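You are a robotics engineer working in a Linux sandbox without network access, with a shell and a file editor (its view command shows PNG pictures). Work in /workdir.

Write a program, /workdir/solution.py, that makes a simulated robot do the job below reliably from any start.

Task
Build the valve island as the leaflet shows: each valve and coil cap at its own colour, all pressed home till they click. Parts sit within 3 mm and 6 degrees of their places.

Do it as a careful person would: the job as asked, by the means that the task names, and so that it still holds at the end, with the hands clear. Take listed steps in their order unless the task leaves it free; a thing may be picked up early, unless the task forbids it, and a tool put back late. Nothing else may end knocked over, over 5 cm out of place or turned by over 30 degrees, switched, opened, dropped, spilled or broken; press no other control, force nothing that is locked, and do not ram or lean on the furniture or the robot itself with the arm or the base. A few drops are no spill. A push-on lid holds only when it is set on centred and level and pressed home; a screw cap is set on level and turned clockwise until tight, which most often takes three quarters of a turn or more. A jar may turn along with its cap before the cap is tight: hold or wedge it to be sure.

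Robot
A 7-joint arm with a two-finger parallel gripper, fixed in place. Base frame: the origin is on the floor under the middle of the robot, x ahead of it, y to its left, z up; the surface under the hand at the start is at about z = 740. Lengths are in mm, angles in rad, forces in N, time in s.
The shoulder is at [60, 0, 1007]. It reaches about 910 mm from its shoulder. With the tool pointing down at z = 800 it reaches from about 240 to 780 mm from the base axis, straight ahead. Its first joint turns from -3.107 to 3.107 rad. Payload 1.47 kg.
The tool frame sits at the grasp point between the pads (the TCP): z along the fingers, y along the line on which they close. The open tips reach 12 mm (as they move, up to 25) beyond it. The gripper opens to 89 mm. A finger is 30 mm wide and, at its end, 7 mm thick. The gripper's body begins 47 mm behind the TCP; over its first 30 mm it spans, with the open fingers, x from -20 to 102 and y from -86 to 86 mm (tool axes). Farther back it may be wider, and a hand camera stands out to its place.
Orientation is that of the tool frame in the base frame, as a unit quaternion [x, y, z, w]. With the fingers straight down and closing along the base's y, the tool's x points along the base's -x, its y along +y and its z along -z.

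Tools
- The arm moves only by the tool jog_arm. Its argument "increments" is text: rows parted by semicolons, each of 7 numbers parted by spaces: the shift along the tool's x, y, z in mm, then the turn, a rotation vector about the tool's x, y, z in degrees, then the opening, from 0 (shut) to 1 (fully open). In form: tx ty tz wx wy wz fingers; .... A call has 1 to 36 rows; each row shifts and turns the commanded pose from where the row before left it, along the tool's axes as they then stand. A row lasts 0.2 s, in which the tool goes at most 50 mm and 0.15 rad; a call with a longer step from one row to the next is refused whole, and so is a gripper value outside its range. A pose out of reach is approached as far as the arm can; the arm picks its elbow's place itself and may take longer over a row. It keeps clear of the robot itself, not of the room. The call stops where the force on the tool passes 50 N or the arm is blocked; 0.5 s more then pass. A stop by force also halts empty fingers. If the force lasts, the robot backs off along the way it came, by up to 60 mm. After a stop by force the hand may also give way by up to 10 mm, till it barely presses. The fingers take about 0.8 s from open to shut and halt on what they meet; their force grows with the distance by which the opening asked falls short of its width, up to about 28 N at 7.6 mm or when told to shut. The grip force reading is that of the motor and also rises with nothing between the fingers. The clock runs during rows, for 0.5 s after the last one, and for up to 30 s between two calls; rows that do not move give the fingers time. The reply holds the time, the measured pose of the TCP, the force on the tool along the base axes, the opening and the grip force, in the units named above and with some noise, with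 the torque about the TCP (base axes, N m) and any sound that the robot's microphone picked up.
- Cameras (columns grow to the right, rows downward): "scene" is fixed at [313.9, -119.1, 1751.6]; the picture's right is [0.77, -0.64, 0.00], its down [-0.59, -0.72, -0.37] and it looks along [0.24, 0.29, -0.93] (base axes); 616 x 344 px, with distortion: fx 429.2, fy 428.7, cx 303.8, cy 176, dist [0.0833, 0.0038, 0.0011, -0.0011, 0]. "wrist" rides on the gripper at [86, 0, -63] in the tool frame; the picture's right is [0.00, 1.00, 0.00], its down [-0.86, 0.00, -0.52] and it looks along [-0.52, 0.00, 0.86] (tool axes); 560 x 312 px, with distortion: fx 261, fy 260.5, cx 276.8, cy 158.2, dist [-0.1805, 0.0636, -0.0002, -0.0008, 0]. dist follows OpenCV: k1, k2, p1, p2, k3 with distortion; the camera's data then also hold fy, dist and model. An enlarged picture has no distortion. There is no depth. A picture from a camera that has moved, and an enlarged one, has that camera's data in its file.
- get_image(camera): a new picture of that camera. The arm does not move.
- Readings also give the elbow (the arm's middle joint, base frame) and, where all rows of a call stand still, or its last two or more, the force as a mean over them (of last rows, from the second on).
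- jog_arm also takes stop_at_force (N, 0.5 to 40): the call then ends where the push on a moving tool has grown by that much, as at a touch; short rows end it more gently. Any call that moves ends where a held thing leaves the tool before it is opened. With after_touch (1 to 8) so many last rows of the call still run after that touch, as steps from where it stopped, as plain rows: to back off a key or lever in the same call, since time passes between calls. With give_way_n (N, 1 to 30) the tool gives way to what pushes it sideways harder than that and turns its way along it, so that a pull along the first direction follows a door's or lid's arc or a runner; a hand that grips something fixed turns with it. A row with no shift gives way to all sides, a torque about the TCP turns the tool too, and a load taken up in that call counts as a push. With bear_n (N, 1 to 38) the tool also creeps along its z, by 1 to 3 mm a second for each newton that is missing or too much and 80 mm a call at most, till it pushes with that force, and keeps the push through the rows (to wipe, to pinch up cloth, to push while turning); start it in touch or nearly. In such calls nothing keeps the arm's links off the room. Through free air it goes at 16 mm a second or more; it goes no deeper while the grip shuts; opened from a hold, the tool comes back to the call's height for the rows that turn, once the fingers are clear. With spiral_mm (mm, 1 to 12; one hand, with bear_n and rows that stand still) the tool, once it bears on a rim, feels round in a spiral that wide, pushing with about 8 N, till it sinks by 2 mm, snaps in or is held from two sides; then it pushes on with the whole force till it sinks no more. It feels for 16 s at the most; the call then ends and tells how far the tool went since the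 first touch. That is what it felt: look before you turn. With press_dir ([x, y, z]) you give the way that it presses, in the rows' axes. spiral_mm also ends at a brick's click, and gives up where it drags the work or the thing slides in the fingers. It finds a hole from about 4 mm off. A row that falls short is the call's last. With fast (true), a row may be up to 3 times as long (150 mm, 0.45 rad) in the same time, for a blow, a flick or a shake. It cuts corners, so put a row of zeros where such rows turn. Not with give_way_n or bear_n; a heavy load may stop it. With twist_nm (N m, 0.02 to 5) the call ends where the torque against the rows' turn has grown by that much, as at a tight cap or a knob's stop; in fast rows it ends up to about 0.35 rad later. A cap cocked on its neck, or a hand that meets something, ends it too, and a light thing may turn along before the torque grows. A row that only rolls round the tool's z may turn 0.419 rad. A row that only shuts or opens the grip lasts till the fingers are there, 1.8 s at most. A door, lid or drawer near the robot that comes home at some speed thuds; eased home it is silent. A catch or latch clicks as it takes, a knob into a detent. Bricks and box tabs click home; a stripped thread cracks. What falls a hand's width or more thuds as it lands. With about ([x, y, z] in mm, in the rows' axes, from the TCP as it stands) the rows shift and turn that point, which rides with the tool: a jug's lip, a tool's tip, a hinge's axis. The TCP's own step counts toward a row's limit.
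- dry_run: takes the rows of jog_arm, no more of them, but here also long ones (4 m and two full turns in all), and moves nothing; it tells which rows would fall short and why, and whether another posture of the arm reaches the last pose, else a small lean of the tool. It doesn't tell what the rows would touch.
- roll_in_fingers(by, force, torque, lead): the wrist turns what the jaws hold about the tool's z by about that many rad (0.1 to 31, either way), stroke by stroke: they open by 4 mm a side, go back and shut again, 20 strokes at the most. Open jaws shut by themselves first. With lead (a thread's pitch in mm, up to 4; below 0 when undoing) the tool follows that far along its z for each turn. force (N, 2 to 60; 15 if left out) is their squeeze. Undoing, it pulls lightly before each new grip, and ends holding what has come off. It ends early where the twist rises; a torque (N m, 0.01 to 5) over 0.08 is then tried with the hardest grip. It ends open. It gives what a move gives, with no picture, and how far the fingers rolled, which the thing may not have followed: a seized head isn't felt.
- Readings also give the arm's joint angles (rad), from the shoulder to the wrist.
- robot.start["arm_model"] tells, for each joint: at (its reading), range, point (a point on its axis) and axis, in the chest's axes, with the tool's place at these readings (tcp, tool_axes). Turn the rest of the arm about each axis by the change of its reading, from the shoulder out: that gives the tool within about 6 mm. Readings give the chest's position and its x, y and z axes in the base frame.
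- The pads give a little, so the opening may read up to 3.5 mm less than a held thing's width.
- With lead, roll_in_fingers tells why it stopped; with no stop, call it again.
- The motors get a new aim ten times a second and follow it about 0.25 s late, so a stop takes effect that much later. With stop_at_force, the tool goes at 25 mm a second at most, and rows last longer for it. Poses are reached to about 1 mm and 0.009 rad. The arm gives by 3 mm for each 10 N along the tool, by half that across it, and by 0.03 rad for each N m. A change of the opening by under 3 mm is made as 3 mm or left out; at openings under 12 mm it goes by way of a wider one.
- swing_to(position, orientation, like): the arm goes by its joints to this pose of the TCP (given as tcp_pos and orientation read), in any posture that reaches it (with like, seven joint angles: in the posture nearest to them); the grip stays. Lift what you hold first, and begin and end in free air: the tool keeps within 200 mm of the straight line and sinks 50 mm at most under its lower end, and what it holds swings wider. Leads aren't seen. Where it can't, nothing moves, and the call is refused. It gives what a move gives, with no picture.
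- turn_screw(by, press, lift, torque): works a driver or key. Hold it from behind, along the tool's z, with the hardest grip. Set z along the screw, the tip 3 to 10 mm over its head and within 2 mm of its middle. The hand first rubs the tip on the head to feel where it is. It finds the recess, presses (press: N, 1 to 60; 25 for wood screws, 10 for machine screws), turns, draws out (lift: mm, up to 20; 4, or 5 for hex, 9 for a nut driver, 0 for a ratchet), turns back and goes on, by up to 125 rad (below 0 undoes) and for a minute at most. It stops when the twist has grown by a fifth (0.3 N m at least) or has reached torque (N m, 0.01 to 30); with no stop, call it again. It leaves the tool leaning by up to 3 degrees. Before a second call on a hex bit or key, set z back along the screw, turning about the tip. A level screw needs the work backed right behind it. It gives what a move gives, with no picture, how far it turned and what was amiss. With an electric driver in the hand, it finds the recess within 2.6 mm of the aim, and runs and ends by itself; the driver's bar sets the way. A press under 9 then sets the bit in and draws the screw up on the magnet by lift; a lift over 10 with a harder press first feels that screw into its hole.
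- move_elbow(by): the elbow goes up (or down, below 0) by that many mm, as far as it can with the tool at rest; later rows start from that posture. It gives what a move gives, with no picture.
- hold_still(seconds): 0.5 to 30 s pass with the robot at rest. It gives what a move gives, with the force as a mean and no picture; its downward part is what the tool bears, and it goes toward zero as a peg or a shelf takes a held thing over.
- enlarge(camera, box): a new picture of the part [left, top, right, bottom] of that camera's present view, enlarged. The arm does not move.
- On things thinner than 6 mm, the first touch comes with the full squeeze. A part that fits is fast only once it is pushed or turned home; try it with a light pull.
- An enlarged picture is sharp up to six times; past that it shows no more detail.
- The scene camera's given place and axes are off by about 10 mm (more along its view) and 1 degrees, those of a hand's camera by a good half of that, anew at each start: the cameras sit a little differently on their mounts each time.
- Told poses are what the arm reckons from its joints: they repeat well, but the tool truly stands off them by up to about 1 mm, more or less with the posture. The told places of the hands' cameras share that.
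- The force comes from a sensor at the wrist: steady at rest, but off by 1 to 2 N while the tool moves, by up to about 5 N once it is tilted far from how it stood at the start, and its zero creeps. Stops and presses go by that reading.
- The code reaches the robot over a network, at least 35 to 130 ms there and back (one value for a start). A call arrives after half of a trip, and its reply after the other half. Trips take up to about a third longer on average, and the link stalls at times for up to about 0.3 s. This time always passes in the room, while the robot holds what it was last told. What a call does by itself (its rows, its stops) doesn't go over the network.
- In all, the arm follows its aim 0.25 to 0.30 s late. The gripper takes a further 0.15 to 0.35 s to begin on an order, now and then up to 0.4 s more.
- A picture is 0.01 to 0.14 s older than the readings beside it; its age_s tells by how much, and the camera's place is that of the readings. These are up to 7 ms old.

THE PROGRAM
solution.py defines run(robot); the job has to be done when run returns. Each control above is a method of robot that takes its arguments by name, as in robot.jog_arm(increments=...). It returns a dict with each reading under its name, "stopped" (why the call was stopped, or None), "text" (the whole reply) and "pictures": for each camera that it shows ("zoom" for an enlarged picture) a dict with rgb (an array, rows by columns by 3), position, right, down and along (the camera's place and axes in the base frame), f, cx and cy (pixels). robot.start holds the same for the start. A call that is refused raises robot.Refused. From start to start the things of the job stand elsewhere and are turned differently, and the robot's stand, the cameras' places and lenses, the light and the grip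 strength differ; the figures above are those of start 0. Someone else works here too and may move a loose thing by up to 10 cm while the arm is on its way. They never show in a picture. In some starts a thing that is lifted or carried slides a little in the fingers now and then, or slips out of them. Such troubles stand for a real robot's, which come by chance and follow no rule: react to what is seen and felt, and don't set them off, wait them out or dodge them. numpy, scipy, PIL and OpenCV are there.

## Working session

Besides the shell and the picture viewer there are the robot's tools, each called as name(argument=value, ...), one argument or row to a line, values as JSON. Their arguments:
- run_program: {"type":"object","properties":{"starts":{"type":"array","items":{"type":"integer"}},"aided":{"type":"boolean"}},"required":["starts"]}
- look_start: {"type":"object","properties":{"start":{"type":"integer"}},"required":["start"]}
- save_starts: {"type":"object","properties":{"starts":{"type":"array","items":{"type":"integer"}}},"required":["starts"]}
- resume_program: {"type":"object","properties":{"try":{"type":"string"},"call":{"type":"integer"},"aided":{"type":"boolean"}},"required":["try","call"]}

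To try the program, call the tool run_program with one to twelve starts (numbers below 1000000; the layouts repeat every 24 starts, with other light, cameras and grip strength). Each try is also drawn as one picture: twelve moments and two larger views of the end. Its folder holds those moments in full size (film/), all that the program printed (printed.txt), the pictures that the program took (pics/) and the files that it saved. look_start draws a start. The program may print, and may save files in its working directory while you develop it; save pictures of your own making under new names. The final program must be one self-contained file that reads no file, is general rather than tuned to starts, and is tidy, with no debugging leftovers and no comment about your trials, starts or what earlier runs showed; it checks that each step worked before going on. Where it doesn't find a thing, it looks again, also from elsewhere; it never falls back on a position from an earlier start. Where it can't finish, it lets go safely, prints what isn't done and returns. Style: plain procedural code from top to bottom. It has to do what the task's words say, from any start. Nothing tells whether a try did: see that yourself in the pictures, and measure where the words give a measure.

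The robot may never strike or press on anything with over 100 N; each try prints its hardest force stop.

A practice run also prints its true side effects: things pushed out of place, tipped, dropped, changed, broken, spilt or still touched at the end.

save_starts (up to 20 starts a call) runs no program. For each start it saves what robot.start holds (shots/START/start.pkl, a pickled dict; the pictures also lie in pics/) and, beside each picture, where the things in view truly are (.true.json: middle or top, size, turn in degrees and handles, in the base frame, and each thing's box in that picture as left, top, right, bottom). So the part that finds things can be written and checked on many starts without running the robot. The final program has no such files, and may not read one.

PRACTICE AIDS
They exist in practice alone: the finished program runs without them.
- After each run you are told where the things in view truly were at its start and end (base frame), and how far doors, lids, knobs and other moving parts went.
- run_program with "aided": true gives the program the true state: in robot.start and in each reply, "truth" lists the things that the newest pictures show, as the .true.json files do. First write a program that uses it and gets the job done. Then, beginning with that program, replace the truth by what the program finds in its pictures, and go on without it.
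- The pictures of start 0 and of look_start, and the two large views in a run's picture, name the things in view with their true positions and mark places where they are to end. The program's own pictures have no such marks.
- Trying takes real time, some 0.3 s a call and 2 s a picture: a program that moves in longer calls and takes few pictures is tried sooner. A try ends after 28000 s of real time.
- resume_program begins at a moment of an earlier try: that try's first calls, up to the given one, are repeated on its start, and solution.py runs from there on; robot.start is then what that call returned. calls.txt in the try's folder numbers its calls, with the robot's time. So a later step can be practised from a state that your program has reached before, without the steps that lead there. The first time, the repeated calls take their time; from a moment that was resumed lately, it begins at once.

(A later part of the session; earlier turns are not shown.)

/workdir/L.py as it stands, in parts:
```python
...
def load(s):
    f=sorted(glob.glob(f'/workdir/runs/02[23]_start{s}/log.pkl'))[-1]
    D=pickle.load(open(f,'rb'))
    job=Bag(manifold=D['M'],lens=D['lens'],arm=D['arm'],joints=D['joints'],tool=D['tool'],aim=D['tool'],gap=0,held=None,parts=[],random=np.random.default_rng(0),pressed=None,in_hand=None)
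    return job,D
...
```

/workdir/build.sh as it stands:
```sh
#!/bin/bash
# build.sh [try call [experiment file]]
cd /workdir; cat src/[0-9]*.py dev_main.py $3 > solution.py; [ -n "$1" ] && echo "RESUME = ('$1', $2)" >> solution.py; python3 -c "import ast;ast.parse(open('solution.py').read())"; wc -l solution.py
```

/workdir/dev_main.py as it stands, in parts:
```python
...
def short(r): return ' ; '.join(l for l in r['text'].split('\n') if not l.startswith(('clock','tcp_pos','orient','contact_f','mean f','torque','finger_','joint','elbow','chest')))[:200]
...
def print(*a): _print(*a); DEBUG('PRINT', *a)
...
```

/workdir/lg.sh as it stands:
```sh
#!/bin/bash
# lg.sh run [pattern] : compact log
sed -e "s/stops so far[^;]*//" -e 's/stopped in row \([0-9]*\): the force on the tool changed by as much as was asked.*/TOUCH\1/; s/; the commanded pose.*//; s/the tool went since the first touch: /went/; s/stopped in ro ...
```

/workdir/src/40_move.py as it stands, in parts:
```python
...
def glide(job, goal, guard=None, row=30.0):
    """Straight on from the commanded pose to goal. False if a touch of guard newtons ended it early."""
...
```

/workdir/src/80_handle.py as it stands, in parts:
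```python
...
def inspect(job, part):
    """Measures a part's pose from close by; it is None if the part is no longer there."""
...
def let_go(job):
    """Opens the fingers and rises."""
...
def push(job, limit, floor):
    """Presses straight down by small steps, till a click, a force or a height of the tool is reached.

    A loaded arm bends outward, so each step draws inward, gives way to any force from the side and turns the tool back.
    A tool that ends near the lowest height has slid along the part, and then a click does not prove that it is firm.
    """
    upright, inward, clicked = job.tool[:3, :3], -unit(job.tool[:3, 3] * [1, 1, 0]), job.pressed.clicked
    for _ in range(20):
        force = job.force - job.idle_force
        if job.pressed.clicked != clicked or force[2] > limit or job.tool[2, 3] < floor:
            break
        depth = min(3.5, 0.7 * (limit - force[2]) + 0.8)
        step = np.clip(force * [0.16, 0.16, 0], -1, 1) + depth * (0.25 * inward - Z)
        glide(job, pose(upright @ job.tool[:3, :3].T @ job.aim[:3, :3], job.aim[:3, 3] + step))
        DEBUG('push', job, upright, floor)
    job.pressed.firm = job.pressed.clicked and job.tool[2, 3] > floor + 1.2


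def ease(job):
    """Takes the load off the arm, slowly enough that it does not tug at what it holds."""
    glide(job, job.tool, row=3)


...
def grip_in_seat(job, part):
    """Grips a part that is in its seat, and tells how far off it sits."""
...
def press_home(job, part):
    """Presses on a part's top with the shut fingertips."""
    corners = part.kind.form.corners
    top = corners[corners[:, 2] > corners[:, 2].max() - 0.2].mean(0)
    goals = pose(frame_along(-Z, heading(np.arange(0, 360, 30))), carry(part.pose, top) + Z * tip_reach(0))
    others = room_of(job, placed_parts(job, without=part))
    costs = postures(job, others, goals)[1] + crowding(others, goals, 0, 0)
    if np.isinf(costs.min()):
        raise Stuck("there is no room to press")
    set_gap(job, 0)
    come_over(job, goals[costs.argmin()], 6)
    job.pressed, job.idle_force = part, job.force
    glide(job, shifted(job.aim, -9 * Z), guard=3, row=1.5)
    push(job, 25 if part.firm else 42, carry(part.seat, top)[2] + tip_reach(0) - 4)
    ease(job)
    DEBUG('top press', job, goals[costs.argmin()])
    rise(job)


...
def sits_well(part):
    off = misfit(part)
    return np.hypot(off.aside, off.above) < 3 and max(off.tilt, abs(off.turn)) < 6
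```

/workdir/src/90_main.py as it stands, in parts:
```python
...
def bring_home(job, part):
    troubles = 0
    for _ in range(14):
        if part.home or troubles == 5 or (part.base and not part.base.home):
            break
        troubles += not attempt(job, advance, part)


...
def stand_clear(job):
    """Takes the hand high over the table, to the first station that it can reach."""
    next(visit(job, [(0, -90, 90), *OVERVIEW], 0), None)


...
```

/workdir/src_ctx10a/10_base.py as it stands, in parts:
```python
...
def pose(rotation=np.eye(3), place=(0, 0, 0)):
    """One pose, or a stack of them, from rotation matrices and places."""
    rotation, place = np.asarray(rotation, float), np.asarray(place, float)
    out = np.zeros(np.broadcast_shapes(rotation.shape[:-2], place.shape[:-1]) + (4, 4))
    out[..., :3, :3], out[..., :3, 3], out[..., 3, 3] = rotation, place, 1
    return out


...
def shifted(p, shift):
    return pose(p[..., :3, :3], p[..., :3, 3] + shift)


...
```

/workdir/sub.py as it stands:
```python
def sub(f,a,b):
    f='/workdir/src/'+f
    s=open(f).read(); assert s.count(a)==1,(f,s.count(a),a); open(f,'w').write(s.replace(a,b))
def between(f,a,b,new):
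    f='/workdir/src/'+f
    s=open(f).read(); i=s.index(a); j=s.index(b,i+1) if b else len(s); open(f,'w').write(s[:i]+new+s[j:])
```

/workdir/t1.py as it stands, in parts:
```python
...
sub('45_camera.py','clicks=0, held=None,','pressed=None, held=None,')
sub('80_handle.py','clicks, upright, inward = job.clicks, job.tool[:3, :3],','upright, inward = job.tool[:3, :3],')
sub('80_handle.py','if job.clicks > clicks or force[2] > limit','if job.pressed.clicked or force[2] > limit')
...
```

```bash
cd /workdir && cat t96.py; ls runs | cut -c1-3 | uniq | tr '\n' ' '; ls runs/057_start259; cat runs/057_start259/printed.txt | head -50
```

```text
import glob,re,sys
K=sys.argv[1]
for f in sorted(sum((glob.glob(f'runs/{a}*/log.txt') for a in sys.argv[2:]),[])):
    k=None; out=''
    for l in open(f):
        m=re.match(r'\[(\d+) \d+s\] *([^:]*): ?(.*)',l.strip())
        if not m: continue
        n,tag,s=m.groups()
        if tag=='inspect':
            new=s.split(' n')[0]
            if K in new and new!=k: out+=' |'+new[:1]
            k=new
        if not k or K not in k: continue
        if tag=='misfit':
            v=s.split()
            if float(v[0])<5: out+=f' {v[1]}'+('' if v[4]=='True' else '?')
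        if tag=='reply' and 'heard' in s: out+=' '+s.split('heard: ')[1].split(' ;')[0].replace('snap','!')
        if tag=='pressed': out+=' P'+s[1:].split(']')[0].split()[2]
        if tag=='straightened': out+=' S'
        if tag=='top press': out+=' T'
    print(f[5:8],f[14:17],out)
004 005 006 007 008 009 010 011 012 013 014 015 016 017 018 019 020 021 022 023 024 025 026 027 028 029 030 031 032 033 034 035 036 037 038 039 040 041 042 043 044 045 046 047 048 049 050 051 052 053 054 055 056 057 calls.txt
film
film.png
log.txt
pics
printed.txt
rec.pkl
solution.py
coil: the part is not where it was
The valve island is built.
```

```bash
cd /workdir && cat > e9.py <<'E'

def experiment(job):
    for part in job.parts[A:B]:
        bring_home(job, part)
        print(part.kind.name, part.home, part.clicked, part.firm, sits_well(part))
    stand_clear(job)
A, B = 8, 12
E
./build.sh 057_start259 531 e9.py
```

```text
2099 solution.py
```

resume_program(
  try="057_start259",
  call=531,
)

```text
start 259: the program ran to its end; ended at 1155 s after 211 calls; force stops 0; side effects: none; picture: runs/058_start259/film.png
truly, at the start (base frame, mm): solenoid coil middle [529.0, -414.0, 762.0], turned -135.0 degrees; solenoid coil middle [478.0, -465.0, 762.0], turned -135.0 degrees; solenoid coil middle [627.0, -471.0, 753.0], turned -137.0 degrees; solenoid coil middle [488.0, -525.0, 762.0], turned 104.0 degrees; green valve middle [685.0, 32.0, 755.0], turned 150.0 degrees; green coil cap middle [484.0, -332.0, 756.0], turned 90.0 degrees; blue valve middle [710.0, -48.0, 787.0], turned -120.0 degrees; blue coil cap middle [460.0, -396.0, 756.0], turned -135.0 degrees; red valve middle [858.0, 49.0, 752.0], turned 114.0 degrees; red coil cap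 middle [400.0, -424.0, 756.0], turned 67.0 degrees; yellow valve middle [783.0, -55.0, 762.0], turned 137.0 degrees; yellow coil cap middle [560.0, -148.0, 747.0], turned -106.0 degrees; bronze silencer middle [353.0, -329.0, 747.0], turned -70.0 degrees; bronze silencer middle [648.0, -362.0, 747.0], turned 152.0 degrees; inlet elbow middle [673.0, -92.0, 749.0], turned -16.0 degrees; stop tube middle [291.0, -504.0, 759.0], turned -135.0 degrees
truly, at the end (base frame, mm): solenoid coil middle [695.0, -205.0, 813.0], turned -135.0 degrees; solenoid coil middle [602.0, -298.0, 813.0], turned -136.0 degrees; solenoid coil middle [634.0, -267.0, 813.0], turned -135.0 degrees; solenoid coil middle [664.0, -236.0, 813.0], turned -135.0 degrees; green valve middle [688.0, -198.0, 799.0], turned -135.0 degrees; green coil cap middle [695.0, -205.0, 834.0], turned 99.0 degrees; blue valve middle [657.0, -229.0, 799.0], turned -135.0 degrees; blue coil cap middle [664.0, -236.0, 834.0], turned -27.0 degrees; red valve middle [626.0, -260.0, 799.0], turned -135.0 degrees; red coil cap middle [633.0, -267.0, 834.0], turned 75.0 degrees; yellow valve middle [595.0, -291.0, 799.0], turned -135.0 degrees; yellow coil cap middle [602.0, -299.0, 834.0], turned -70.0 degrees; bronze silencer middle [353.0, -329.0, 747.0], turned -70.0 degrees; bronze silencer middle [648.0, -362.0, 747.0], turned 152.0 degrees; coil board middle [482.0, -419.0, 750.0], turned -135.0 degrees; valve board middle [795.0, -55.0, 750.0], turned -120.0 degrees
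green cap True True True True
blue cap True True True True
red cap True True True True
yellow cap True True True True
```

```bash
cd /workdir && ./lg.sh 058_start259 | cut -c1-150 | sed -n 14,60p; python3 t96.py cap 058
```

```text
[561] push: h 3.7 xy [ 690.6 -203.3] d [ -5.3 1.1 -19.7] F[-0.2 0.4 21.3] T[-0.14, 0.09, 0.03] rot [-0.1 -0.2 0. ]
[562] push: h 2.2 xy [ 690.6 -203.5] d [ -6.2 1.6 -21.7] F[ 0.2 0. 23. ] T[-0.18, 0.02, 0.03] rot [-0.2 -0.4 0. ]
[563] [2.6, 0.8, 23.7] heard: snap
[563] push: h -0.6 xy [ 690.2 -203.5] d [ -6.6 1.9 -22.4] F[ 2. -0.2 23.2] T[-0.17, 0.04, 0.05] rot [-0.1 -0.2 0. ]
[563] pressed: [ 0.4 -0.5 -3.1] F[2.6, 0.8, 23.7] gap 18.9 heard: snap
[564] eased: [ 2.4 -0.1 -0.6] [ 0.1 -0. 0.4 0. -0. -0. ]
[573] inspect: green cap n3 c0.99 e0.63 
[573] misfit: 0.5 0.2 1.3 0 True False
[578] push: h 3.5 xy [ 695.1 -205.3] d [-0.9 0.7 -3.5] F[0.7 0. 3.5] T[-0.1, 0.09, 0.03] rot [-0.1 -0.3 -0. ]
[579] push: h 3.4 xy [ 695.2 -205.3] d [-1.7 0.9 -6.9] F[-1.1 0.9 8.1] T[-0.09, 0.16, 0.03] rot [-0.3 -0.1 -0. ]
[580] push: h 3.4 xy [ 695.1 -205.4] d [ -2.7 1.4 -10.4] F[-0.1 -0.7 10.8] T[-0.18, 0.08, 0.03] rot [ 0.2 -0.3 0. ]
[581] push: h 3.3 xy [ 695.3 -205.3] d [ -3.7 1.4 -13.8] F[-1.1 0.2 15.5] T[-0.17, 0.13, 0.02] rot [0. 0.1 0. ]
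[582] push: h 3.3 xy [ 695.2 -205.2] d [ -4.6 1.6 -17.3] F[-1.6 0.7 19. ] T[-0.11, 0.15, 0.02] rot [-0.3 -0.1 -0. ]
[583] push: h 3.2 xy [ 695.1 -205.2] d [ -5.6 2. -20.7] F[-1.5 1. 23.4] T[-0.08, 0.15, 0.02] rot [-0.2 -0.3 -0. ]
[584] push: h 3.2 xy [ 695. -205.3] d [ -6.6 2.5 -24.2] F[-1.8 0.4 26.7] T[-0.1, 0.14, 0.02] rot [-0. -0.6 -0. ]
[585] push: h 3.2 xy [ 695. -205.3] d [ -7.7 2.8 -27.7] F[ 0.7 -0.3 30.2] T[-0.1, 0.11, 0.02] rot [-0.1 -0.4 -0. ]
[586] push: h 3.1 xy [ 695.3 -205.3] d [ -8.8 3. -31.1] F[-1.5 0.5 33.9] T[-0.08, 0.14, 0.02] rot [-0.1 0.1 -0. ]
[587] push: h 3.1 xy [ 695. -205.4] d [ -9.5 3.4 -34.6] F[-1. 0.4 37.2] T[-0.06, 0.18, 0.02] rot [ 0.2 -0.5 -0. ]
[588] [-1.6, 2.2, 4.6] ; stopped in row 1: the arm was blocked
[588] push: h 3.5 xy [ 695.3 -205.2] d [ 0.1 0.1 -0. ] F[-2.6 1.3 4. ] T[-0.06, 0.17, 0.02] rot [-0.2 0.1 0.1]
[589] push: h 3.5 xy [ 695.4 -205.3] d [-1.2 0.7 -3.5] F[-1. 0. 5.6] T[-0.08, 0.16, 0.03] rot [-0.4 -0.2 -0. ]
[590] push: h 3.4 xy [ 695.3 -205.5] d [-2.1 1.1 -6.9] F[-0.1 0.2 9.6] T[-0.11, 0.18, 0.03] rot [ 0. -0.4 -0. ]
[591] push: h 3.4 xy [ 695.3 -205.6] d [ -3. 1.5 -10.4] F[ 1. -0.1 12.4] T[-0.08, 0.12, 0.02] rot [ 0.2 -0.3 0. ]
[592] push: h 3.3 xy [ 695.4 -205.6] d [ -3.7 1.7 -13.8] F[-2. 1. 17.6] T[-0.05, 0.21, 0.02] rot [ 0.2 -0.3 0. ]
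[593] push: h 3.3 xy [ 695.4 -205.5] d [ -4.9 2. -17.3] F[-0.9 1.2 20.4] T[-0.03, 0.16, 0.02] rot [-0.3 -0.2 0.1]
[594] push: h 3.2 xy [ 695.2 -205.6] d [ -5.7 2.6 -20.7] F[ 1.4 0.7 24. ] T[-0.08, 0.11, 0.04] rot [-0. -0.5 -0.3]
[595] push: h 3.2 xy [ 695.3 -205.7] d [ -6.4 3. -24.2] F[ 0.4 1.7 27.5] T[-0.06, 0.13, 0.01] rot [ 0.1 -0.1 -0.2]
[596] push: h 3.2 xy [ 695.4 -205.4] d [ -7.3 3.2 -27.7] F[-1.1 2.2 32.3] T[-0.06, 0.16, 0.0] rot [-0.5 -0.1 0.3]
[597] push: h 3.1 xy [ 695.2 -205.6] d [ -8.1 4. -31.1] F[ 2.5 1.2 34.4] T[-0.08, 0.08, 0.02] rot [-0.1 -0.2 -0. ]
[598] top press: [-1. 0.9 -0.2] F[1.7, 2.3, 3.8] gap 0.0 
[606] inspect: green cap n3 c0.99 e0.60 
[606] misfit: 0.4 0.6 1.6 0 True True
[606] PRINT: green cap True True True True
[612] inspect: blue cap n3 c0.99 e0.63 
[612] misfit: 259.7 -77.6 1.3 0 False False
[612] move: blue cap cost 1.4 axis [ 1. -0. -0.] lean 1/0 w19.0 open 26.0 way 0 at [236. -22. -23.]
[617] glance: blue cap n1 c0.99 e0.55 near 0.55 far 0.62 moved [-0.1 0. -0.1 -0. 0. -0. ]
[621] grip: gap 18.4 for 19.0 slack [ 0.5 -0. -0.5 -0. 0.1 -0. ] F[0.5, 1.0, 0.6]
[625] glance: blue cap n1 c0.98 e0.51 near 0.51 far 0.57 moved [-0.2 0. -0.2 0. 0. -0. ]
[627] lowered: [-0.1 -0.2 1.4] F[0.7, 1.3, 1.1] gap 18.4 ; TOUCH8
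[628] push: h 3.8 xy [ 658.5 -234.4] d [-0.6 0.3 -3.4] F[0.3 0.6 3.2] T[-0.17, 0.09, 0.03] rot [-0.2 -0.3 -0. ]
[629] push: h 3.7 xy [ 658.7 -234.6] d [-1.6 0.9 -6.8] F[1.1 0.1 7.1] T[-0.16, 0.08, 0.03] rot [ 0. -0. -0.1]
[630] push: h 3.6 xy [ 658.7 -234.5] d [ -2.3 1.1 -10.2] F[-2.5 1.7 12. ] T[-0.15, 0.14, 0.03] rot [-0. -0.1 -0.1]
[631] push: h 3.4 xy [ 658.5 -234.4] d [ -3.3 1.6 -13.5] F[-1.3 1.1 15.5] T[-0.13, 0.08, 0.02] rot [-0.3 -0.5 -0. ]
[632] push: h 3.4 xy [ 658.6 -234.5] d [ -4.2 2.1 -16. ] F[-1. 0.5 17.9] T[-0.17, 0.0, 0.02] rot [-0.1 -0.5 -0. ]
[633] [0.3, 0.9, 18.4] heard: snap ; 
[633] push: h 2.6 xy [ 658.6 -234.5] d [ -4.6 2.2 -16.1] F[-0.4 0.1 17.7] T[-0.14, 0.02, 0.04] rot [-0.2 0.1 0. ]
058 259  |g ! P-3.1 0.2 T 0.6 |b ! P0.1 0.4 |r ! P0.4 0.1 |y ! P-2.5 0.1 T -0.0
```

```bash
cd /workdir && python3 - <<'E'
from sub import *
sub('80_handle.py','push(job, 25 if part.firm else 42,','push(job, 32 if part.clicked else 42,')
sub('80_handle.py','''        glide(job, pose(upright @ job.tool[:3, :3].T @ job.aim[:3, :3], job.aim[:3, 3] + step))
''','''        if not glide(job, pose(upright @ job.tool[:3, :3].T @ job.aim[:3, :3], job.aim[:3, 3] + step)):
            break
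''')
E
grep -l "arm was blocked" runs/05*/log.txt | head -20; grep -c "arm was blocked" runs/05[4-7]*/log.txt; sed -n '/^def push/,/^def ease/p' src/80_handle.py; awk 'length>120' src/*.py | grep -v DEBUG; ./build.sh
```

```text
runs/058_start259/log.txt
runs/054_start246/log.txt:0
runs/054_start252/log.txt:0
runs/054_start253/log.txt:0
runs/054_start254/log.txt:0
runs/054_start255/log.txt:0
runs/054_start256/log.txt:0
runs/055_start256/log.txt:0
runs/056_start246/log.txt:0
runs/057_start257/log.txt:0
runs/057_start258/log.txt:0
runs/057_start259/log.txt:0
runs/057_start260/log.txt:0
runs/057_start261/log.txt:0
runs/057_start262/log.txt:0
def push(job, limit, floor):
    """Presses straight down by small steps, till a click, a force or a height of the tool is reached.

    A loaded arm bends outward, so each step draws inward, gives way to any force from the side and turns the tool back.
    A tool that ends near the lowest height has slid along the part, and then a click does not prove that it is firm.
    """
    upright, inward, clicked = job.tool[:3, :3], -unit(job.tool[:3, 3] * [1, 1, 0]), job.pressed.clicked
    for _ in range(20):
        force = job.force - job.idle_force
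        if job.pressed.clicked != clicked or force[2] > limit or job.tool[2, 3] < floor:
            break
        depth = min(3.5, 0.7 * (limit - force[2]) + 0.8)
        step = np.clip(force * [0.16, 0.16, 0], -1, 1) + depth * (0.25 * inward - Z)
        if not glide(job, pose(upright @ job.tool[:3, :3].T @ job.aim[:3, :3], job.aim[:3, 3] + step)):
            break
        DEBUG('push', job, upright, floor)
    job.pressed.firm = job.pressed.clicked and job.tool[2, 3] > floor + 1.2


def ease(job):
2092 solution.py
```

run_program(
  starts=[263,264,265,266,267,268],
)

```text
start 263: the program ran to its end; ended at 1794 s after 1052 calls; force stops 0; side effects: none; picture: runs/059_start263/film.png
truly, at the start (base frame, mm): solenoid coil middle [674.0, 228.0, 753.0], turned 176.0 degrees; solenoid coil middle [632.0, 94.0, 762.0], turned 169.0 degrees; solenoid coil middle [666.0, 311.0, 753.0], turned -157.0 degrees; solenoid coil middle [765.0, 32.0, 753.0], turned 53.0 degrees; green valve middle [412.0, 596.0, 752.0], turned -80.0 degrees; green coil cap middle [558.0, 195.0, 747.0], turned 70.0 degrees; blue valve middle [394.0, 517.0, 752.0], turned 132.0 degrees; blue coil cap middle [555.0, 95.0, 756.0], turned -90.0 degrees; red valve middle [613.0, 636.0, 787.0], turned -100.0 degrees; red coil cap middle [555.0, 45.0, 756.0], turned -90.0 degrees; yellow valve middle [600.0, 565.0, 787.0], turned -100.0 degrees; yellow coil cap middle [429.0, 240.0, 747.0], turned 139.0 degrees; bronze silencer middle [735.0, 310.0, 747.0], turned -137.0 degrees; bronze silencer middle [447.0, 136.0, 747.0], turned 20.0 degrees; inlet elbow middle [463.0, 350.0, 758.0], turned -68.0 degrees; coil board middle [587.0, 95.0, 750.0], turned -90.0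 degrees
truly, at the end (base frame, mm): solenoid coil middle [587.0, 309.0, 813.0], turned -90.0 degrees; solenoid coil middle [587.0, 398.0, 813.0], turned -89.0 degrees; solenoid coil middle [587.0, 354.0, 813.0], turned -90.0 degrees; solenoid coil middle [586.0, 265.0, 813.0], turned -90.0 degrees; green valve middle [577.0, 397.0, 799.0], turned -90.0 degrees; green coil cap middle [587.0, 398.0, 834.0], turned 79.0 degrees; blue valve middle [577.0, 353.0, 799.0], turned -90.0 degrees; blue coil cap middle [587.0, 353.0, 834.0], turned -90.0 degrees; red valve middle [577.0, 309.0, 799.0], turned -90.0 degrees; red coil cap middle [587.0, 309.0, 833.0], turned -81.0 degrees; yellow valve middle [577.0, 265.0, 799.0], turned -90.0 degrees; yellow coil cap middle [587.0, 265.0, 834.0], turned 154.0 degrees; bronze silencer middle [594.0, 223.0, 780.0], turned -150.0 degrees; bronze silencer middle [560.0, 223.0, 780.0], turned 150.0 degrees; inlet elbow middle [571.0, 443.0, 781.0], turned -89.0 degrees; coil board middle [587.0, 95.0, 750.0], turned -90.0 degrees
elbow: the part has shifted in the fingers
The valve island is built.

start 264: the program ran to its end; ended at 1729 s after 1084 calls; force stops 0; side effects: none; picture: runs/059_start264/film.png
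truly, at the start (base frame, mm): solenoid coil middle [674.0, -2.0, 753.0], turned 163.0 degrees; solenoid coil middle [574.0, -181.0, 762.0], turned 101.0 degrees; solenoid coil middle [707.0, 57.0, 753.0], turned 10.0 degrees; solenoid coil middle [760.0, -143.0, 753.0], turned 95.0 degrees; green valve middle [432.0, 437.0, 752.0], turned -67.0 degrees; green coil cap middle [525.0, -98.0, 756.0], turned -82.0 degrees; blue valve middle [410.0, 277.0, 752.0], turned 23.0 degrees; blue coil cap middle [532.0, -148.0, 756.0], turned -82.0 degrees; red valve middle [599.0, 409.0, 787.0], turned -90.0 degrees; red coil cap middle [539.0, -197.0, 756.0], turned -82.0 degrees; yellow valve middle [599.0, 337.0, 787.0], turned -90.0 degrees; yellow coil cap middle [664.0, 91.0, 747.0], turned 32.0 degrees; bronze silencer middle [504.0, 47.0, 747.0], turned 136.0 degrees; bronze silencer middle [533.0, 118.0, 751.0], turned 1.0 degrees; inlet elbow middle [604.0, 281.0, 749.0], turned -46.0 degrees
truly, at the end (base frame, mm): solenoid coil middle [587.0, 153.0, 813.0], turned -87.0 degrees; solenoid coil middle [588.0, 110.0, 813.0], turned -90.0 degrees; solenoid coil middle [587.0, 66.0, 813.0], turned -90.0 degrees; solenoid coil middle [587.0, 198.0, 813.0], turned -90.0 degrees; green valve middle [577.0, 197.0, 799.0], turned -90.0 degrees; green coil cap middle [587.0, 197.0, 835.0], turned -74.0 degrees; blue valve middle [577.0, 153.0, 799.0], turned -90.0 degrees; blue coil cap middle [587.0, 153.0, 834.0], turned -143.0 degrees; red valve middle [577.0, 109.0, 799.0], turned -90.0 degrees; red coil cap middle [587.0, 110.0, 834.0], turned -67.0 degrees; yellow valve middle [577.0, 65.0, 799.0], turned -90.0 degrees; yellow coil cap middle [586.0, 65.0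, 835.0], turned 55.0 degrees; bronze silencer middle [594.0, 23.0, 780.0], turned -150.0 degrees; bronze silencer middle [560.0, 23.0, 780.0], turned 151.0 degrees; inlet elbow middle [572.0, 243.0, 781.0], turned -90.0 degrees; valve board middle [587.0, 373.0, 750.0], turned -90.0 degrees
elbow: the fingers did not close on the part as they should
coil: the part is not where it was
The valve island is built.

start 265: the program ran to its end; ended at 2066 s after 1262 calls; force stops 0; side effects: none; picture: runs/059_start265/film.png
truly, at the start (base frame, mm): solenoid coil middle [577.0, -407.0, 762.0], turned 4.0 degrees; solenoid coil middle [505.0, -441.0, 762.0], turned -12.0 degrees; solenoid coil middle [582.0, -508.0, 752.0], turned 114.0 degrees; solenoid coil middle [511.0, -524.0, 762.0], turned -123.0 degrees; green valve middle [827.0, 58.0, 763.0], turned 42.0 degrees; green coil cap middle [463.0, -343.0, 756.0], turned -140.0 degrees; blue valve middle [699.0, -81.0, 752.0], turned -94.0 degrees; blue coil cap middle [465.0, -396.0, 756.0], turned -96.0 degrees; red coil cap middle [428.0, -429.0, 756.0], turned 156.0 degrees; yellow valve middle [828.0, -137.0, 762.0], turned -127.0 degrees; yellow coil cap middle [474.0, -268.0, 749.0], turned -31.0 degrees; bronze silencer middle [502.0, -229.0, 747.0], turned -120.0 degrees; bronze silencer middle [331.0, -402.0, 747.0], turned -125.0 degrees; inlet elbow middle [531.0, -144.0, 749.0], turned 141.0 degrees; coil board middle [482.0, -403.0, 750.0], turned -137.0 degrees; stop tube middle [291.0, -504.0, 759.0], turned -135.0 degrees
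truly, at the end (base frame, mm): solenoid coil middle [634.0, -268.0, 813.0], turned -135.0 degrees; solenoid coil middle [696.0, -205.0, 813.0], turned -135.0 degrees; solenoid coil middle [665.0, -237.0, 813.0], turned -135.0 degrees; solenoid coil middle [603.0, -299.0, 813.0], turned -135.0 degrees; green valve middle [689.0, -198.0, 799.0], turned -135.0 degrees; green coil cap middle [696.0, -205.0, 834.0], turned -100.0 degrees; blue valve middle [657.0, -229.0, 799.0], turned -135.0 degrees; blue coil cap middle [664.0, -236.0, 834.0], turned -20.0 degrees; red valve middle [626.0, -260.0, 799.0], turned -135.0 degrees; red coil cap middle [633.0, -267.0, 834.0], turned -140.0 degrees; yellow valve middle [595.0, -291.0, 799.0], turned -135.0 degrees; yellow coil cap middle [603.0, -299.0, 834.0], turned -127.0 degrees; bronze silencer middle [554.0, -309.0, 780.0], turned 104.0 degrees; bronze silencer middle [578.0, -333.0, 780.0], turned 165.0 degrees; inlet elbow middle [717.0, -162.0, 781.0], turned -135.0 degrees; coil board middle [482.0, -403.0, 750.0], turned -137.0 degrees
blue valve: a swing was stopped: the held thing left the tool; the commanded pose is now the measured one
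yellow valve: the hand met something, or lost what it held
coil: the part is not where it was
coil: the hand met something, or lost what it held
coil: the hand met something, or lost what it held
coil: the fingers met something
coil: the fingers met something
coil: the fingers met something
silencer: the hand met something, or lost what it held
silencer: no free way leads there
The valve island is built.

start 266: the program ran to its end; ended at 1552 s after 992 calls; force stops 0; side effects: none; picture: runs/059_start266/film.png
truly, at the start (base frame, mm): solenoid coil middle [599.0, 24.0, 762.0], turned -85.0 degrees; solenoid coil middle [632.0, -52.0, 762.0], turned -178.0 degrees; solenoid coil middle [677.0, 253.0, 753.0], turned 120.0 degrees; solenoid coil middle [749.0, -28.0, 752.0], turned -36.0 degrees; green valve middle [346.0, 440.0, 760.0], turned -157.0 degrees; green coil cap middle [532.0, 168.0, 751.0], turned 103.0 degrees; blue valve middle [400.0, 334.0, 761.0], turned -110.0 degrees; blue coil cap middle [549.0, 36.0, 756.0], turned -118.0 degrees; red valve middle [521.0, 532.0, 762.0], turned 48.0 degrees; red coil cap middle [564.0, -105.0, 756.0], turned -137.0 degrees; yellow valve middle [549.0, 454.0, 761.0], turned 150.0 degrees; yellow coil cap middle [421.0, 85.0, 747.0], turned 176.0 degrees; bronze silencer middle [687.0, -17.0, 756.0], turned -127.0 degrees; bronze silencer middle [613.0, 95.0, 747.0], turned 95.0 degrees; inlet elbow middle [595.0, 550.0, 751.0], turned 101.0 degrees; coil board middle [600.0, -34.0, 750.0], turned -92.0 degrees
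truly, at the end (base frame, mm): solenoid coil middle [587.0, 253.0, 813.0], turned -90.0 degrees; solenoid coil middle [587.0, 209.0, 813.0], turned -90.0 degrees; solenoid coil middle [586.0, 165.0, 813.0], turned -90.0 degrees; solenoid coil middle [587.0, 298.0, 813.0], turned -90.0 degrees; green valve middle [577.0, 297.0, 799.0], turned -90.0 degrees; green coil cap middle [587.0, 297.0, 834.0], turned -52.0 degrees; blue valve middle [577.0, 253.0, 799.0], turned -90.0 degrees; blue coil cap middle [587.0, 253.0, 834.0], turned -103.0 degrees; red valve middle [577.0, 209.0, 799.0], turned -90.0 degrees; red coil cap middle [587.0, 209.0, 834.0], turned -159.0 degrees; yellow valve middle [577.0, 165.0, 799.0], turned -90.0 degrees; yellow coil cap middle [587.0, 165.0, 834.0], turned -132.0 degrees; bronze silencer middle [594.0, 123.0, 780.0], turned 150.0 degrees; bronze silencer middle [560.0, 123.0, 780.0], turned 145.0 degrees; inlet elbow middle [571.0, 343.0, 781.0], turned -90.0 degrees; valve board middle [476.0, 457.0, 750.0], turned -67.0 degrees
elbow: the part is not where it was
The valve island is built.

start 267: the program ran to its end; ended at 1951 s after 1148 calls; force stops 0; side effects: none; picture: runs/059_start267/film.png
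truly, at the start (base frame, mm): solenoid coil middle [617.0, -19.0, 762.0], turned -90.0 degrees; solenoid coil middle [630.0, -62.0, 762.0], turned -112.0 degrees; solenoid coil middle [679.0, -19.0, 762.0], turned -90.0 degrees; solenoid coil middle [647.0, -149.0, 757.0], turned 72.0 degrees; green valve middle [457.0, 465.0, 764.0], turned 107.0 degrees; green coil cap middle [456.0, 101.0, 747.0], turned 31.0 degrees; blue valve middle [494.0, 297.0, 752.0], turned 27.0 degrees; blue coil cap middle [532.0, -90.0, 756.0], turned -72.0 degrees; red valve middle [581.0, 505.0, 763.0], turned 106.0 degrees; red coil cap middle [516.0, -162.0, 747.0], turned 4.0 degrees; yellow valve middle [584.0, 407.0, 787.0], turned -73.0 degrees; yellow coil cap middle [348.0, 20.0, 747.0], turned -128.0 degrees; bronze silencer middle [716.0, 62.0, 747.0], turned -151.0 degrees; bronze silencer middle [506.0, 134.0, 747.0], turned 178.0 degrees; inlet elbow middle [522.0, 492.0, 758.0], turned 3.0 degrees; valve board middle [562.0, 438.0, 750.0], turned -73.0 degrees
truly, at the end (base frame, mm): solenoid coil middle [587.0, 160.0, 813.0], turned -90.0 degrees; solenoid coil middle [587.0, 203.0, 813.0], turned -90.0 degrees; solenoid coil middle [586.0, 115.0, 813.0], turned -93.0 degrees; solenoid coil middle [587.0, 247.0, 813.0], turned -90.0 degrees; green valve middle [577.0, 247.0, 799.0], turned -90.0 degrees; green coil cap middle [587.0, 247.0, 834.0], turned 52.0 degrees; blue valve middle [577.0, 203.0, 799.0], turned -90.0 degrees; blue coil cap middle [587.0, 203.0, 834.0], turned -1.0 degrees; red valve middle [577.0, 159.0, 799.0], turned -90.0 degrees; red coil cap middle [587.0, 159.0, 834.0], turned -65.0 degrees; yellow valve middle [577.0, 115.0,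 799.0], turned -90.0 degrees; yellow coil cap middle [587.0, 115.0, 834.0], turned -126.0 degrees; bronze silencer middle [594.0, 73.0, 780.0], turned -90.0 degrees; bronze silencer middle [560.0, 73.0, 780.0], turned -30.0 degrees; inlet elbow middle [572.0, 293.0, 781.0], turned -90.0 degrees; valve board middle [562.0, 438.0, 750.0], turned -73.0 degrees
silencer: a swing was stopped: the held thing left the tool; the commanded pose is now the measured one
elbow: the hand met something, or lost what it held
elbow: the part is not where it was
elbow: the part has shifted in the fingers
elbow: the part is not where it was
elbow: a swing was stopped: the held thing left the tool; the commanded pose is now the measured one
The valve island is built.

start 268: the program ran to its end; ended at 1877 s after 1153 calls; force stops 0; side effects: none; picture: runs/059_start268/film.png
truly, at the start (base frame, mm): solenoid coil middle [131.0, -617.0, 762.0], turned 180.0 degrees; solenoid coil middle [-14.0, -637.0, 753.0], turned -96.0 degrees; solenoid coil middle [210.0, -683.0, 753.0], turned 123.0 degrees; solenoid coil middle [36.0, -768.0, 753.0], turned 49.0 degrees; green valve middle [583.0, -362.0, 756.0], turned 84.0 degrees; green coil cap middle [145.0, -555.0, 756.0], turned 180.0 degrees; blue valve middle [484.0, -426.0, 758.0], turned 174.0 degrees; blue coil cap middle [95.0, -555.0, 756.0], turned 180.0 degrees; red valve middle [644.0, -500.0, 763.0], turned -6.0 degrees; red coil cap middle [-9.0, -417.0, 747.0], turned -3.0 degrees; yellow valve middle [526.0, -568.0, 761.0], turned 132.0 degrees; yellow coil cap middle [108.0, -454.0, 749.0], turned 0.0 degrees; bronze silencer middle [372.0, -497.0, 747.0], turned 92.0 degrees; bronze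 silencer middle [58.0, -594.0, 756.0], turned 104.0 degrees; inlet elbow middle [339.0, -468.0, 758.0], turned -122.0 degrees; coil board middle [95.0, -587.0, 750.0], turned 180.0 degrees
truly, at the end (base frame, mm): solenoid coil middle [309.0, -587.0, 813.0], turned 180.0 degrees; solenoid coil middle [397.0, -587.0, 813.0], turned 180.0 degrees; solenoid coil middle [265.0, -587.0, 813.0], turned 180.0 degrees; solenoid coil middle [353.0, -587.0, 813.0], turned 180.0 degrees; green valve middle [397.0, -577.0, 799.0], turned -180.0 degrees; green coil cap middle [397.0, -587.0, 834.0], turned -134.0 degrees; blue valve middle [353.0, -577.0, 799.0], turned -180.0 degrees; blue coil cap middle [353.0, -587.0, 834.0], turned 177.0 degrees; red valve middle [309.0, -577.0, 799.0], turned -180.0 degrees; red coil cap middle [309.0, -587.0, 834.0], turned -68.0 degrees; yellow valve middle [265.0, -577.0, 799.0], turned 180.0 degrees; yellow coil cap middle [265.0, -587.0, 834.0], turned 67.0 degrees; bronze silencer middle [223.0, -560.0, 780.0], turned 60.0 degrees; bronze silencer middle [223.0, -594.0, 780.0], turned 119.0 degrees; inlet elbow middle [443.0, -572.0, 781.0], turned -180.0 degrees; valve board middle [571.0, -505.0, 750.0], turned 174.0 degrees
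coil: the hand met something, or lost what it held
red cap: the part is not where it was
The valve island is built.
```

```bash
cd /workdir && python3 t96.py cap 059; ./lg.sh 059_start264 | grep -n -E "move: (green|yellow) cap" ; ./lg.sh 059_start264 | awk '/move: green cap.*way 0/{f=1} f{print; n++} n>42{exit}' | cut -c1-150
```

```text
059 263  |g ! P1.8 1.3 |b ! P-0.1 2.4 |r ! P-4.7 pop ! -0.1 T 0.6 |y ! P2. 1.5 |g 1.2 |b -0.6 |r -0.1 |y 0.6
059 264  |g P-3. ! 0.6 T 0.2 |b ! P0.3 -0.1 |r ! P-0.3 -0.6 |y P-4.1 ! 0.7 T 1.1 |g 0.2 |b 0.0 |r -0.9 |y 0.8
059 265  |g ! P0.5 0.2 |r ! P0.2 0.2 |y ! P0.1 0.1 |b ! P0.4 0.3 |g -0.2 |b 0.1 |r -0.1 |y 0.1
059 266  |g ! P-0.1 -1.0 |b ! P-1.2 -0.3 |r ! P-0.7 -0.5 |y ! P-0.4 -0.1 |g -0.3 |b -0.9 |r -0.5 |y -0.9
059 267  |g ! P-1.7 0.4 T -0.2 |b ! P0.3 0.1 |r P-4.4 1.7? ! T -0.1 |y P-3.5 1.0? ! T 0.4 |g 1.1 |b 0.9 |r 0.2 |y -0.2
059 268  |g P-2.8 1.2? ! T 0.3 |b ! P-0.2 0.2 |r P-3.5 1.5? ! T 0.2 |y ! P0.4 0.5 |g 0.3 |b -0.0 |r -0.3 |y 0.4
215:[556] move: green cap cost 1.5 axis [1. 0. 0.] lean 2/0 w19.0 open 26.0 way 0 at [229. -52. -23.]
283:[685] move: yellow cap cost 1.6 axis [ 1. -0. 0.] lean 1/0 w19.0 open 26.0 way 0 at [ 41. 86. -32.]
[556] move: green cap cost 1.5 axis [1. 0. 0.] lean 2/0 w19.0 open 26.0 way 0 at [229. -52. -23.]
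[560] glance: green cap n1 c0.95 e0.40 near 0.40 far 0.56 moved [-0.1 -0.1 -0.1 -0. 0. 0. ]
[564] grip: gap 18.9 for 19.0 slack [ 0.1 0. -0.5 -0. -0. -0. ] F[0.1, 0.0, 0.1]
[568] glance: green cap n1 c0.73 e0.61 near 0.35 far 0.61 moved [-0.5 -0.2 -1.7 -0.1 0. 0. ] FAR
[570] lowered: [-0.1 0.2 2.2] F[0.1, 0.1, 0.5] gap 18.9 TOUCH8
[571] push: h 4.5 xy [592.8 200.6] d [-0.8 -0.4 -3.3] F[ 0.5 -0.1 4.3] T[0.0, 0.01, -0.01] rot [ 0.1 -0.3 0. ]
[572] push: h 4.4 xy [593. 200.7] d [-1.8 -0.8 -6.7] F[-1.5 -0.9 10.3] T[-0.03, 0.1, -0.01] rot [ 0.1 -0.4 0. ]
[573] push: h 4.3 xy [593.1 200.5] d [ -2.9 -1. -10.1] F[ 0.5 0.1 12.8] T[-0.05, 0.09, -0.01] rot [ 0.4 -0.1 -0. ]
[574] push: h 4.2 xy [593.3 200.6] d [ -3.9 -1.4 -13.5] F[-3.4 -1.2 19.4] T[-0.1, 0.2, -0.01] rot [ 0.1 0.1 -0. ]
[575] push: h 4.4 xy [592.9 200.6] d [ -4.9 -1.9 -17.2] F[-1.6 -0.4 22.7] T[-0.08, 0.16, -0.01] rot [ 0.1 -0.3 0. ]
[576] push: h 1.8 xy [593.1 200.5] d [ -6.2 -2.1 -18.1] F[-0.3 -0.7 23. ] T[-0.09, 0.15, 0.0] rot [ 0.1 -0.4 0. ]
[577] push: h -0.5 xy [592.6 200.3] d [ -6.5 -2.3 -19.3] F[ 0.3 -0.5 24.5] T[-0.09, 0.12, -0.03] rot [-0.2 -0.2 -0.1]
[577] pressed: [ 0.2 -0.2 -3. ] F[0.5, -0.5, 24.3] gap 18.4 
[578] eased: [ 0.2 -0.1 0.5] [-0.4 -0. -0.3 -0. -0. 0. ]
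[579] [0.4, -0.2, -0.1] heard: snap
[587] inspect: green cap n3 c0.98 e0.58 
[587] misfit: 0.6 0.6 2.1 0 True False
[592] push: h 4.8 xy [586.9 196.2] d [-1. -0.1 -3.5] F[1.1 0.4 3.9] T[-0.02, 0.04, 0.0] rot [ 0.1 -0.2 0. ]
[593] push: h 4.7 xy [587.1 196.2] d [-1.9 -0.3 -6.9] F[-2.3 -0.8 10.3] T[-0.06, 0.15, 0.0] rot [0.1 0. 0. ]
[594] push: h 4.6 xy [587. 196.2] d [ -3. -0.7 -10.3] F[-1.5 -0.9 14.2] T[-0.06, 0.17, 0.0] rot [ 0.2 -0.2 0. ]
[595] push: h 4.6 xy [587. 196.3] d [ -4. -1.2 -13.8] F[-3.3 -0.7 19.4] T[-0.06, 0.21, 0.0] rot [ 0. -0.1 0. ]
[596] push: h 4.5 xy [586.9 196.3] d [ -5.3 -1.6 -17.2] F[-3. -1.2 23.4] T[-0.03, 0.16, 0.0] rot [ 0.1 -0.3 -0. ]
[597] push: h 4.5 xy [586.9 196.2] d [ -6.6 -2. -20.7] F[-0.8 0. 26.8] T[-0.03, 0.1, -0.01] rot [-0. -0.4 -0. ]
[598] push: h 4.4 xy [586.9 196.3] d [ -7.6 -2.3 -24.1] F[-2.3 -1.2 31.7] T[-0.09, 0.13, 0.0] rot [-0. -0.4 -0. ]
[599] push: h 4.4 xy [587.1 196.2] d [ -8.4 -2.5 -25.1] F[-2.5 -1. 33.1] T[-0.06, 0.1, 0.01] rot [0.2 0.1 0. ]
[600] top press: [0.2 0.4 0.2] F[0.2, 0.1, 0.1] gap 0.0 
[608] inspect: green cap n3 c0.98 e0.55 
[608] misfit: 0.5 0.2 1.5 0 True True
[614] inspect: blue cap n3 c0.97 e0.53 
[614] misfit: 305.3 -78.5 3.2 0 False False
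[614] move: blue cap cost 1.7 axis [ 1. 0. -0.] lean 3/0 w19.0 open 26.0 way 0 at [278. -45. -23.]
[618] glance: blue cap n1 c1.00 e0.60 near 0.37 far 0.60 moved [-1.1 -0.4 -0.8 -0.4 0.3 -0. ] FAR
[622] grip: gap 18.9 for 19.0 slack [-0.1 -0. -0.2 -0. 0.3 -0. ] F[0.4, 0.2, 0.1]
[626] glance: blue cap n1 c0.99 e0.55 near 0.40 far 0.55 moved [ 0.2 -0.1 -1.4 -0.1 -0.9 0. ] FAR
[628] lowered: [0.3 0. 7.2] F[-0.2, 0.1, 0.2] gap 18.9 TOUCH4
[629] push: h 9.1 xy [591.5 149.9] d [-0.4 -0.3 -2.9] F[-0.5 0.4 2.9] T[0.02, 0.08, -0.01] rot [ 0.1 -0.1 0. ]
[630] push: h 4.8 xy [590.7 150. ] d [-0.5 -0.6 -2.1] F[ 2.8 1. -0.2] T[-0.01, -0.08, -0.03] rot [ 0.1 -0. 0. ]
[631] push: h 3.8 xy [591. 150.3] d [-1.2 -0.9 -4.6] F[-1.6 0.5 7.8] T[0.01, 0.09, -0.01] rot [-0.3 -0.1 0.1]
[632] push: h 3.6 xy [591. 150.4] d [-2.3 -1.1 -7.9] F[-2. 0.3 11.8] T[0.02, 0.06, -0.01] rot [-0.1 -0.2 0. ]
[633] push: h 3.5 xy [591. 150.4] d [ -3.5 -1.3 -11.3] F[-1.6 0.4 15.7] T[0.0, 0.11, -0.02] rot [ 0.1 -0.5 -0.4]
[634] [0.5, 0.7, 16.9] heard: snap
[634] push: h 2.8 xy [591. 150.3] d [ -4.3 -1.3 -13. ] F[ 0. 0.6 16.7] T[0.02, 0.09, -0.02] rot [ 0.2 -0.1 -0.2]
[634] pressed: [-0.5 -1.1 0.3] F[0.5, 0.7, 16.9] gap 18.9 heard: snap
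```

```bash
cd /workdir && ./lg.sh 059_start264 | awk '/move: yellow cap.*way 0/{f=1} f{print; n++} n>30{exit}' | cut -c1-150; ./lg.sh 059_start264 | tail -20; ./lg.sh 059_start264 | grep heard | cut -c1-80
```

```text
[685] move: yellow cap cost 1.6 axis [ 1. -0. 0.] lean 1/0 w19.0 open 26.0 way 0 at [ 41. 86. -32.]
[689] glance: yellow cap n1 c1.00 e0.60 near 0.37 far 0.60 moved [-2.3 -1.5 -0.5 -0.9 1.6 -0. ] FAR
[693] grip: gap 18.9 for 19.0 slack [-0.5 -0. -0.3 0. 0. -0. ] F[0.3, -0.1, 0.1]
[698] glance: yellow cap n1 c0.97 e0.53 near 0.53 far 0.60 moved [-0.2 -0.1 -0.1 -0. 0. 0. ]
[700] lowered: [ 0.1 -0.2 6.5] F[0.4, -0.3, -0.4] gap 18.9 TOUCH6
[701] push: h 8.9 xy [580.9 61.5] d [-0.7 -0.1 -3.4] F[-1.3 -1.2 3.8] T[0.04, 0.07, 0.0] rot [ 0. -0.1 -0.1]
[702] push: h 8.2 xy [580.5 61.2] d [-1.4 -0.1 -6.2] F[-3. -0.6 8.1] T[0.04, 0.09, 0.0] rot [ 0.1 -0.2 -0. ]
[703] push: h 2.5 xy [579.3 61. ] d [-1.5 -0.1 -4. ] F[ 0.4 -0.3 5.3] T[0.05, 0.03, 0.0] rot [-0. -0. 0.5]
[704] push: h 2.5 xy [579.2 61.3] d [-2.2 -0.5 -7.5] F[-0.5 -0.1 9.8] T[0.09, 0.0, -0.01] rot [-0.2 -0.4 -0. ]
[705] push: h 2.4 xy [579.6 61.2] d [ -3.6 -0.6 -10.9] F[-1.6 -1.1 14.2] T[0.08, -0.03, 0.0] rot [ 0.2 -0.2 -0.1]
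[706] push: h 2.2 xy [580.1 61.2] d [ -5.2 -0.8 -14.2] F[-1.4 -0.3 19.5] T[0.13, -0.06, 0.0] rot [ 0.2 -0.2 -0. ]
[707] push: h 1.5 xy [580. 61.3] d [ -6.2 -1.1 -17. ] F[-0.4 0.2 22.5] T[0.1, -0.09, 0.0] rot [-0.1 -0.3 -0. ]
[708] push: h -1.6 xy [580. 61.2] d [ -7.1 -1. -17.4] F[ 0.3 -0.5 22.6] T[0.12, -0.18, -0.01] rot [ 0.1 -0.4 -0. ]
[708] pressed: [ 0.3 -1.1 -4.1] F[0.9, -0.5, 22.3] gap 18.9 
[709] eased: [ 0.2 -0.2 0.4] [-0.7 -0.2 -0. 0. -0. 0. ]
[710] [0.2, -0.2, -0.3] heard: snap
[717] inspect: yellow cap n3 c1.00 e0.69 
[717] misfit: 0.9 0.7 1.0 0 True False
[722] push: h 4.7 xy [585.7 64.5] d [-0.4 -0. -3.4] F[-1.2 -1. 4.4] T[0.01, 0.06, 0.0] rot [ 0. -0.2 0. ]
[723] push: h 4.6 xy [585.6 64.5] d [-1.3 -0.3 -6.8] F[-3.9 -0.8 10.7] T[0.04, 0.11, 0.0] rot [ 0.1 -0.5 0. ]
[724] push: h 4.6 xy [585.7 64.5] d [ -2.9 -0.5 -10.3] F[-3.1 -0.4 14.5] T[0.02, 0.12, -0.01] rot [ 0. -0.3 0. ]
[725] push: h 4.5 xy [585.8 64.4] d [ -4.4 -0.6 -13.7] F[-3.4 -0.2 20. ] T[0.01, 0.11, -0.02] rot [ 0.3 -0.1 -0. ]
[726] push: h 4.4 xy [585.6 64.6] d [ -5.6 -0.9 -17.1] F[-1.1 -0.9 21.7] T[0.03, 0.08, 0.0] rot [-0.1 -0.5 0. ]
[727] push: h 4.4 xy [585.8 64.4] d [ -6.9 -0.9 -20.6] F[-3.6 -0.1 29.5] T[0.01, 0.1, -0.01] rot [ 0.2 -0.1 -0. ]
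[728] push: h 4.4 xy [585.7 64.6] d [ -8. -1.2 -23.2] F[-2.6 -0.1 31.6] T[0.03, 0.09, -0.01] rot [-0.2 -0.2 0. ]
[729] push: h 4.3 xy [585.7 64.6] d [ -8.6 -1.3 -24.1] F[-1.7 -1.2 31.8] T[0.05, 0.06, 0.0] rot [-0.2 -0.3 0. ]
[730] push: h 4.4 xy [585.7 64.3] d [ -9.2 -1.2 -25.2] F[-1.6 0.2 33.9] T[0.03, 0.03, -0.02] rot [ 0.3 -0.1 0.1]
[731] top press: [ 0.4 -0.7 -0. ] F[-0.1, 0.0, 2.3] gap 0.0 
[739] inspect: yellow cap n3 c1.00 e0.66 
[739] misfit: 1.0 1.1 1.4 0 True True
[745] inspect: silencer n3 c0.94 e0.50 
[1021] push: h 1.5 xy [571.6 243. ] d [ -7.5 -2.7 -19.1] F[-1.7 -1.5 26.4] T[-0.08, 0.23, -0.03] rot [-0.2 0.2 0. ]
[1031] inspect: elbow n3 c0.84 e0.56 
[1031] misfit: 0.8 -1.0 0.3 -1.6 True True
[1037] inspect: coil n3 c0.86 e0.58 
[1037] misfit: 0.7 -0.6 0.8 -1.8 False False
[1044] inspect: coil n3 c0.90 e0.53 
[1044] misfit: 0.7 -0.6 0.6 1.9 False False
[1050] inspect: coil n3 c0.86 e0.55 
[1050] misfit: 1.0 -1.1 1.2 -0.8 False False
[1056] inspect: coil n3 c0.88 e0.59 
[1056] misfit: 0.5 -0.3 2.3 -0.2 False False
[1063] inspect: green cap n3 c0.99 e0.58 
[1063] misfit: 0.3 0.2 2.7 0 True True
[1069] inspect: blue cap n3 c0.99 e0.62 
[1069] misfit: 0.1 0.0 1.2 0 True True
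[1075] inspect: red cap n3 c1.00 e0.66 
[1075] misfit: 0.3 -0.9 3.0 0 True True
[1081] inspect: yellow cap n3 c1.00 e0.71 
[1081] misfit: 0.9 0.8 0.0 0 True True
[1082] PRINT: The valve island is built.
[161] [-2.2, -0.7, 16.1] heard: snap
[198] [1.6, 1.0, 23.7] heard: snap
[198] pressed: [ 0.8 -0.7 -1.5] F[1.6, 1.0, 23.7] gap 54.1 heard: snap
[256] [1.2, -0.8, 18.2] heard: snap
[256] pressed: [ 0.8 -0. 0.9] F[1.2, -0.8, 18.2] gap 54.1 heard: snap
[296] [3.0, 1.1, 22.9] heard: snap
[296] pressed: [ 0.3 -0.8 -6.8] F[3.0, 1.1, 22.9] gap 54.1 heard: snap
[579] [0.4, -0.2, -0.1] heard: snap
[634] [0.5, 0.7, 16.9] heard: snap
[634] pressed: [-0.5 -1.1 0.3] F[0.5, 0.7, 16.9] gap 18.9 heard: snap
[669] [-1.3, 0.6, 18.3] heard: snap
[669] pressed: [-0.6 -1.2 -0.3] F[-1.3, 0.6, 18.3] gap 18.9 heard: snap
[710] [0.2, -0.2, -0.3] heard: snap
[809] [-4.5, 0.1, 22.5] heard: snap
[914] [-4.7, -1.4, 31.8] heard: snap
[1021] [-1.1, -1.7, 26.8] heard: snap
```

```bash
cd /workdir && cat > e10.py <<'E'

def show(job, part):
    inspect(job, part)
    print([ (t['name'], t['centre'], t.get('tilt')) for t in SPY[0].truth if 'green' in t['name']], part.clicked, part.firm)
    print([t for t in SPY[0].truth if 'green coil cap' in t['name']])
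def experiment(job):
    part = job.parts[8]
    show(job, part)
    grip_in_seat(job, part)
    job.pressed = part
    idle = job.force[2]; z0 = job.tool[2,3]
    for _ in range(16):
        glide(job, shifted(job.aim, 1.5 * Z))
        print(round(job.tool[2,3]-z0,1), round(idle - job.force[2],1), short(job.reply))
        if job.tool[2,3]-z0 > 5: break
    ease(job)
    let_go(job)
    show(job, part)
E
./build.sh 059_start264 608 e10.py; python3 - <<'E'
import pickle,sys
R=pickle.load(open('/workdir/runs/059_start264/rec.pkl','rb'))
print([e.call for e in R if e.tag=='state'])
E
```

```text
2111 solution.py
[64, 86, 102, 142, 164, 170, 201, 221, 229, 259, 265, 299, 318, 325, 337, 413, 420, 450, 457, 487, 494, 526, 543, 550, 580, 601, 608, 637, 643, 672, 679, 711, 732, 739, 763, 789, 812, 833, 841, 866, 894, 916, 922, 944, 968, 998, 1024, 1031, 1037, 1044, 1050, 1056, 1063, 1069, 1075]
```

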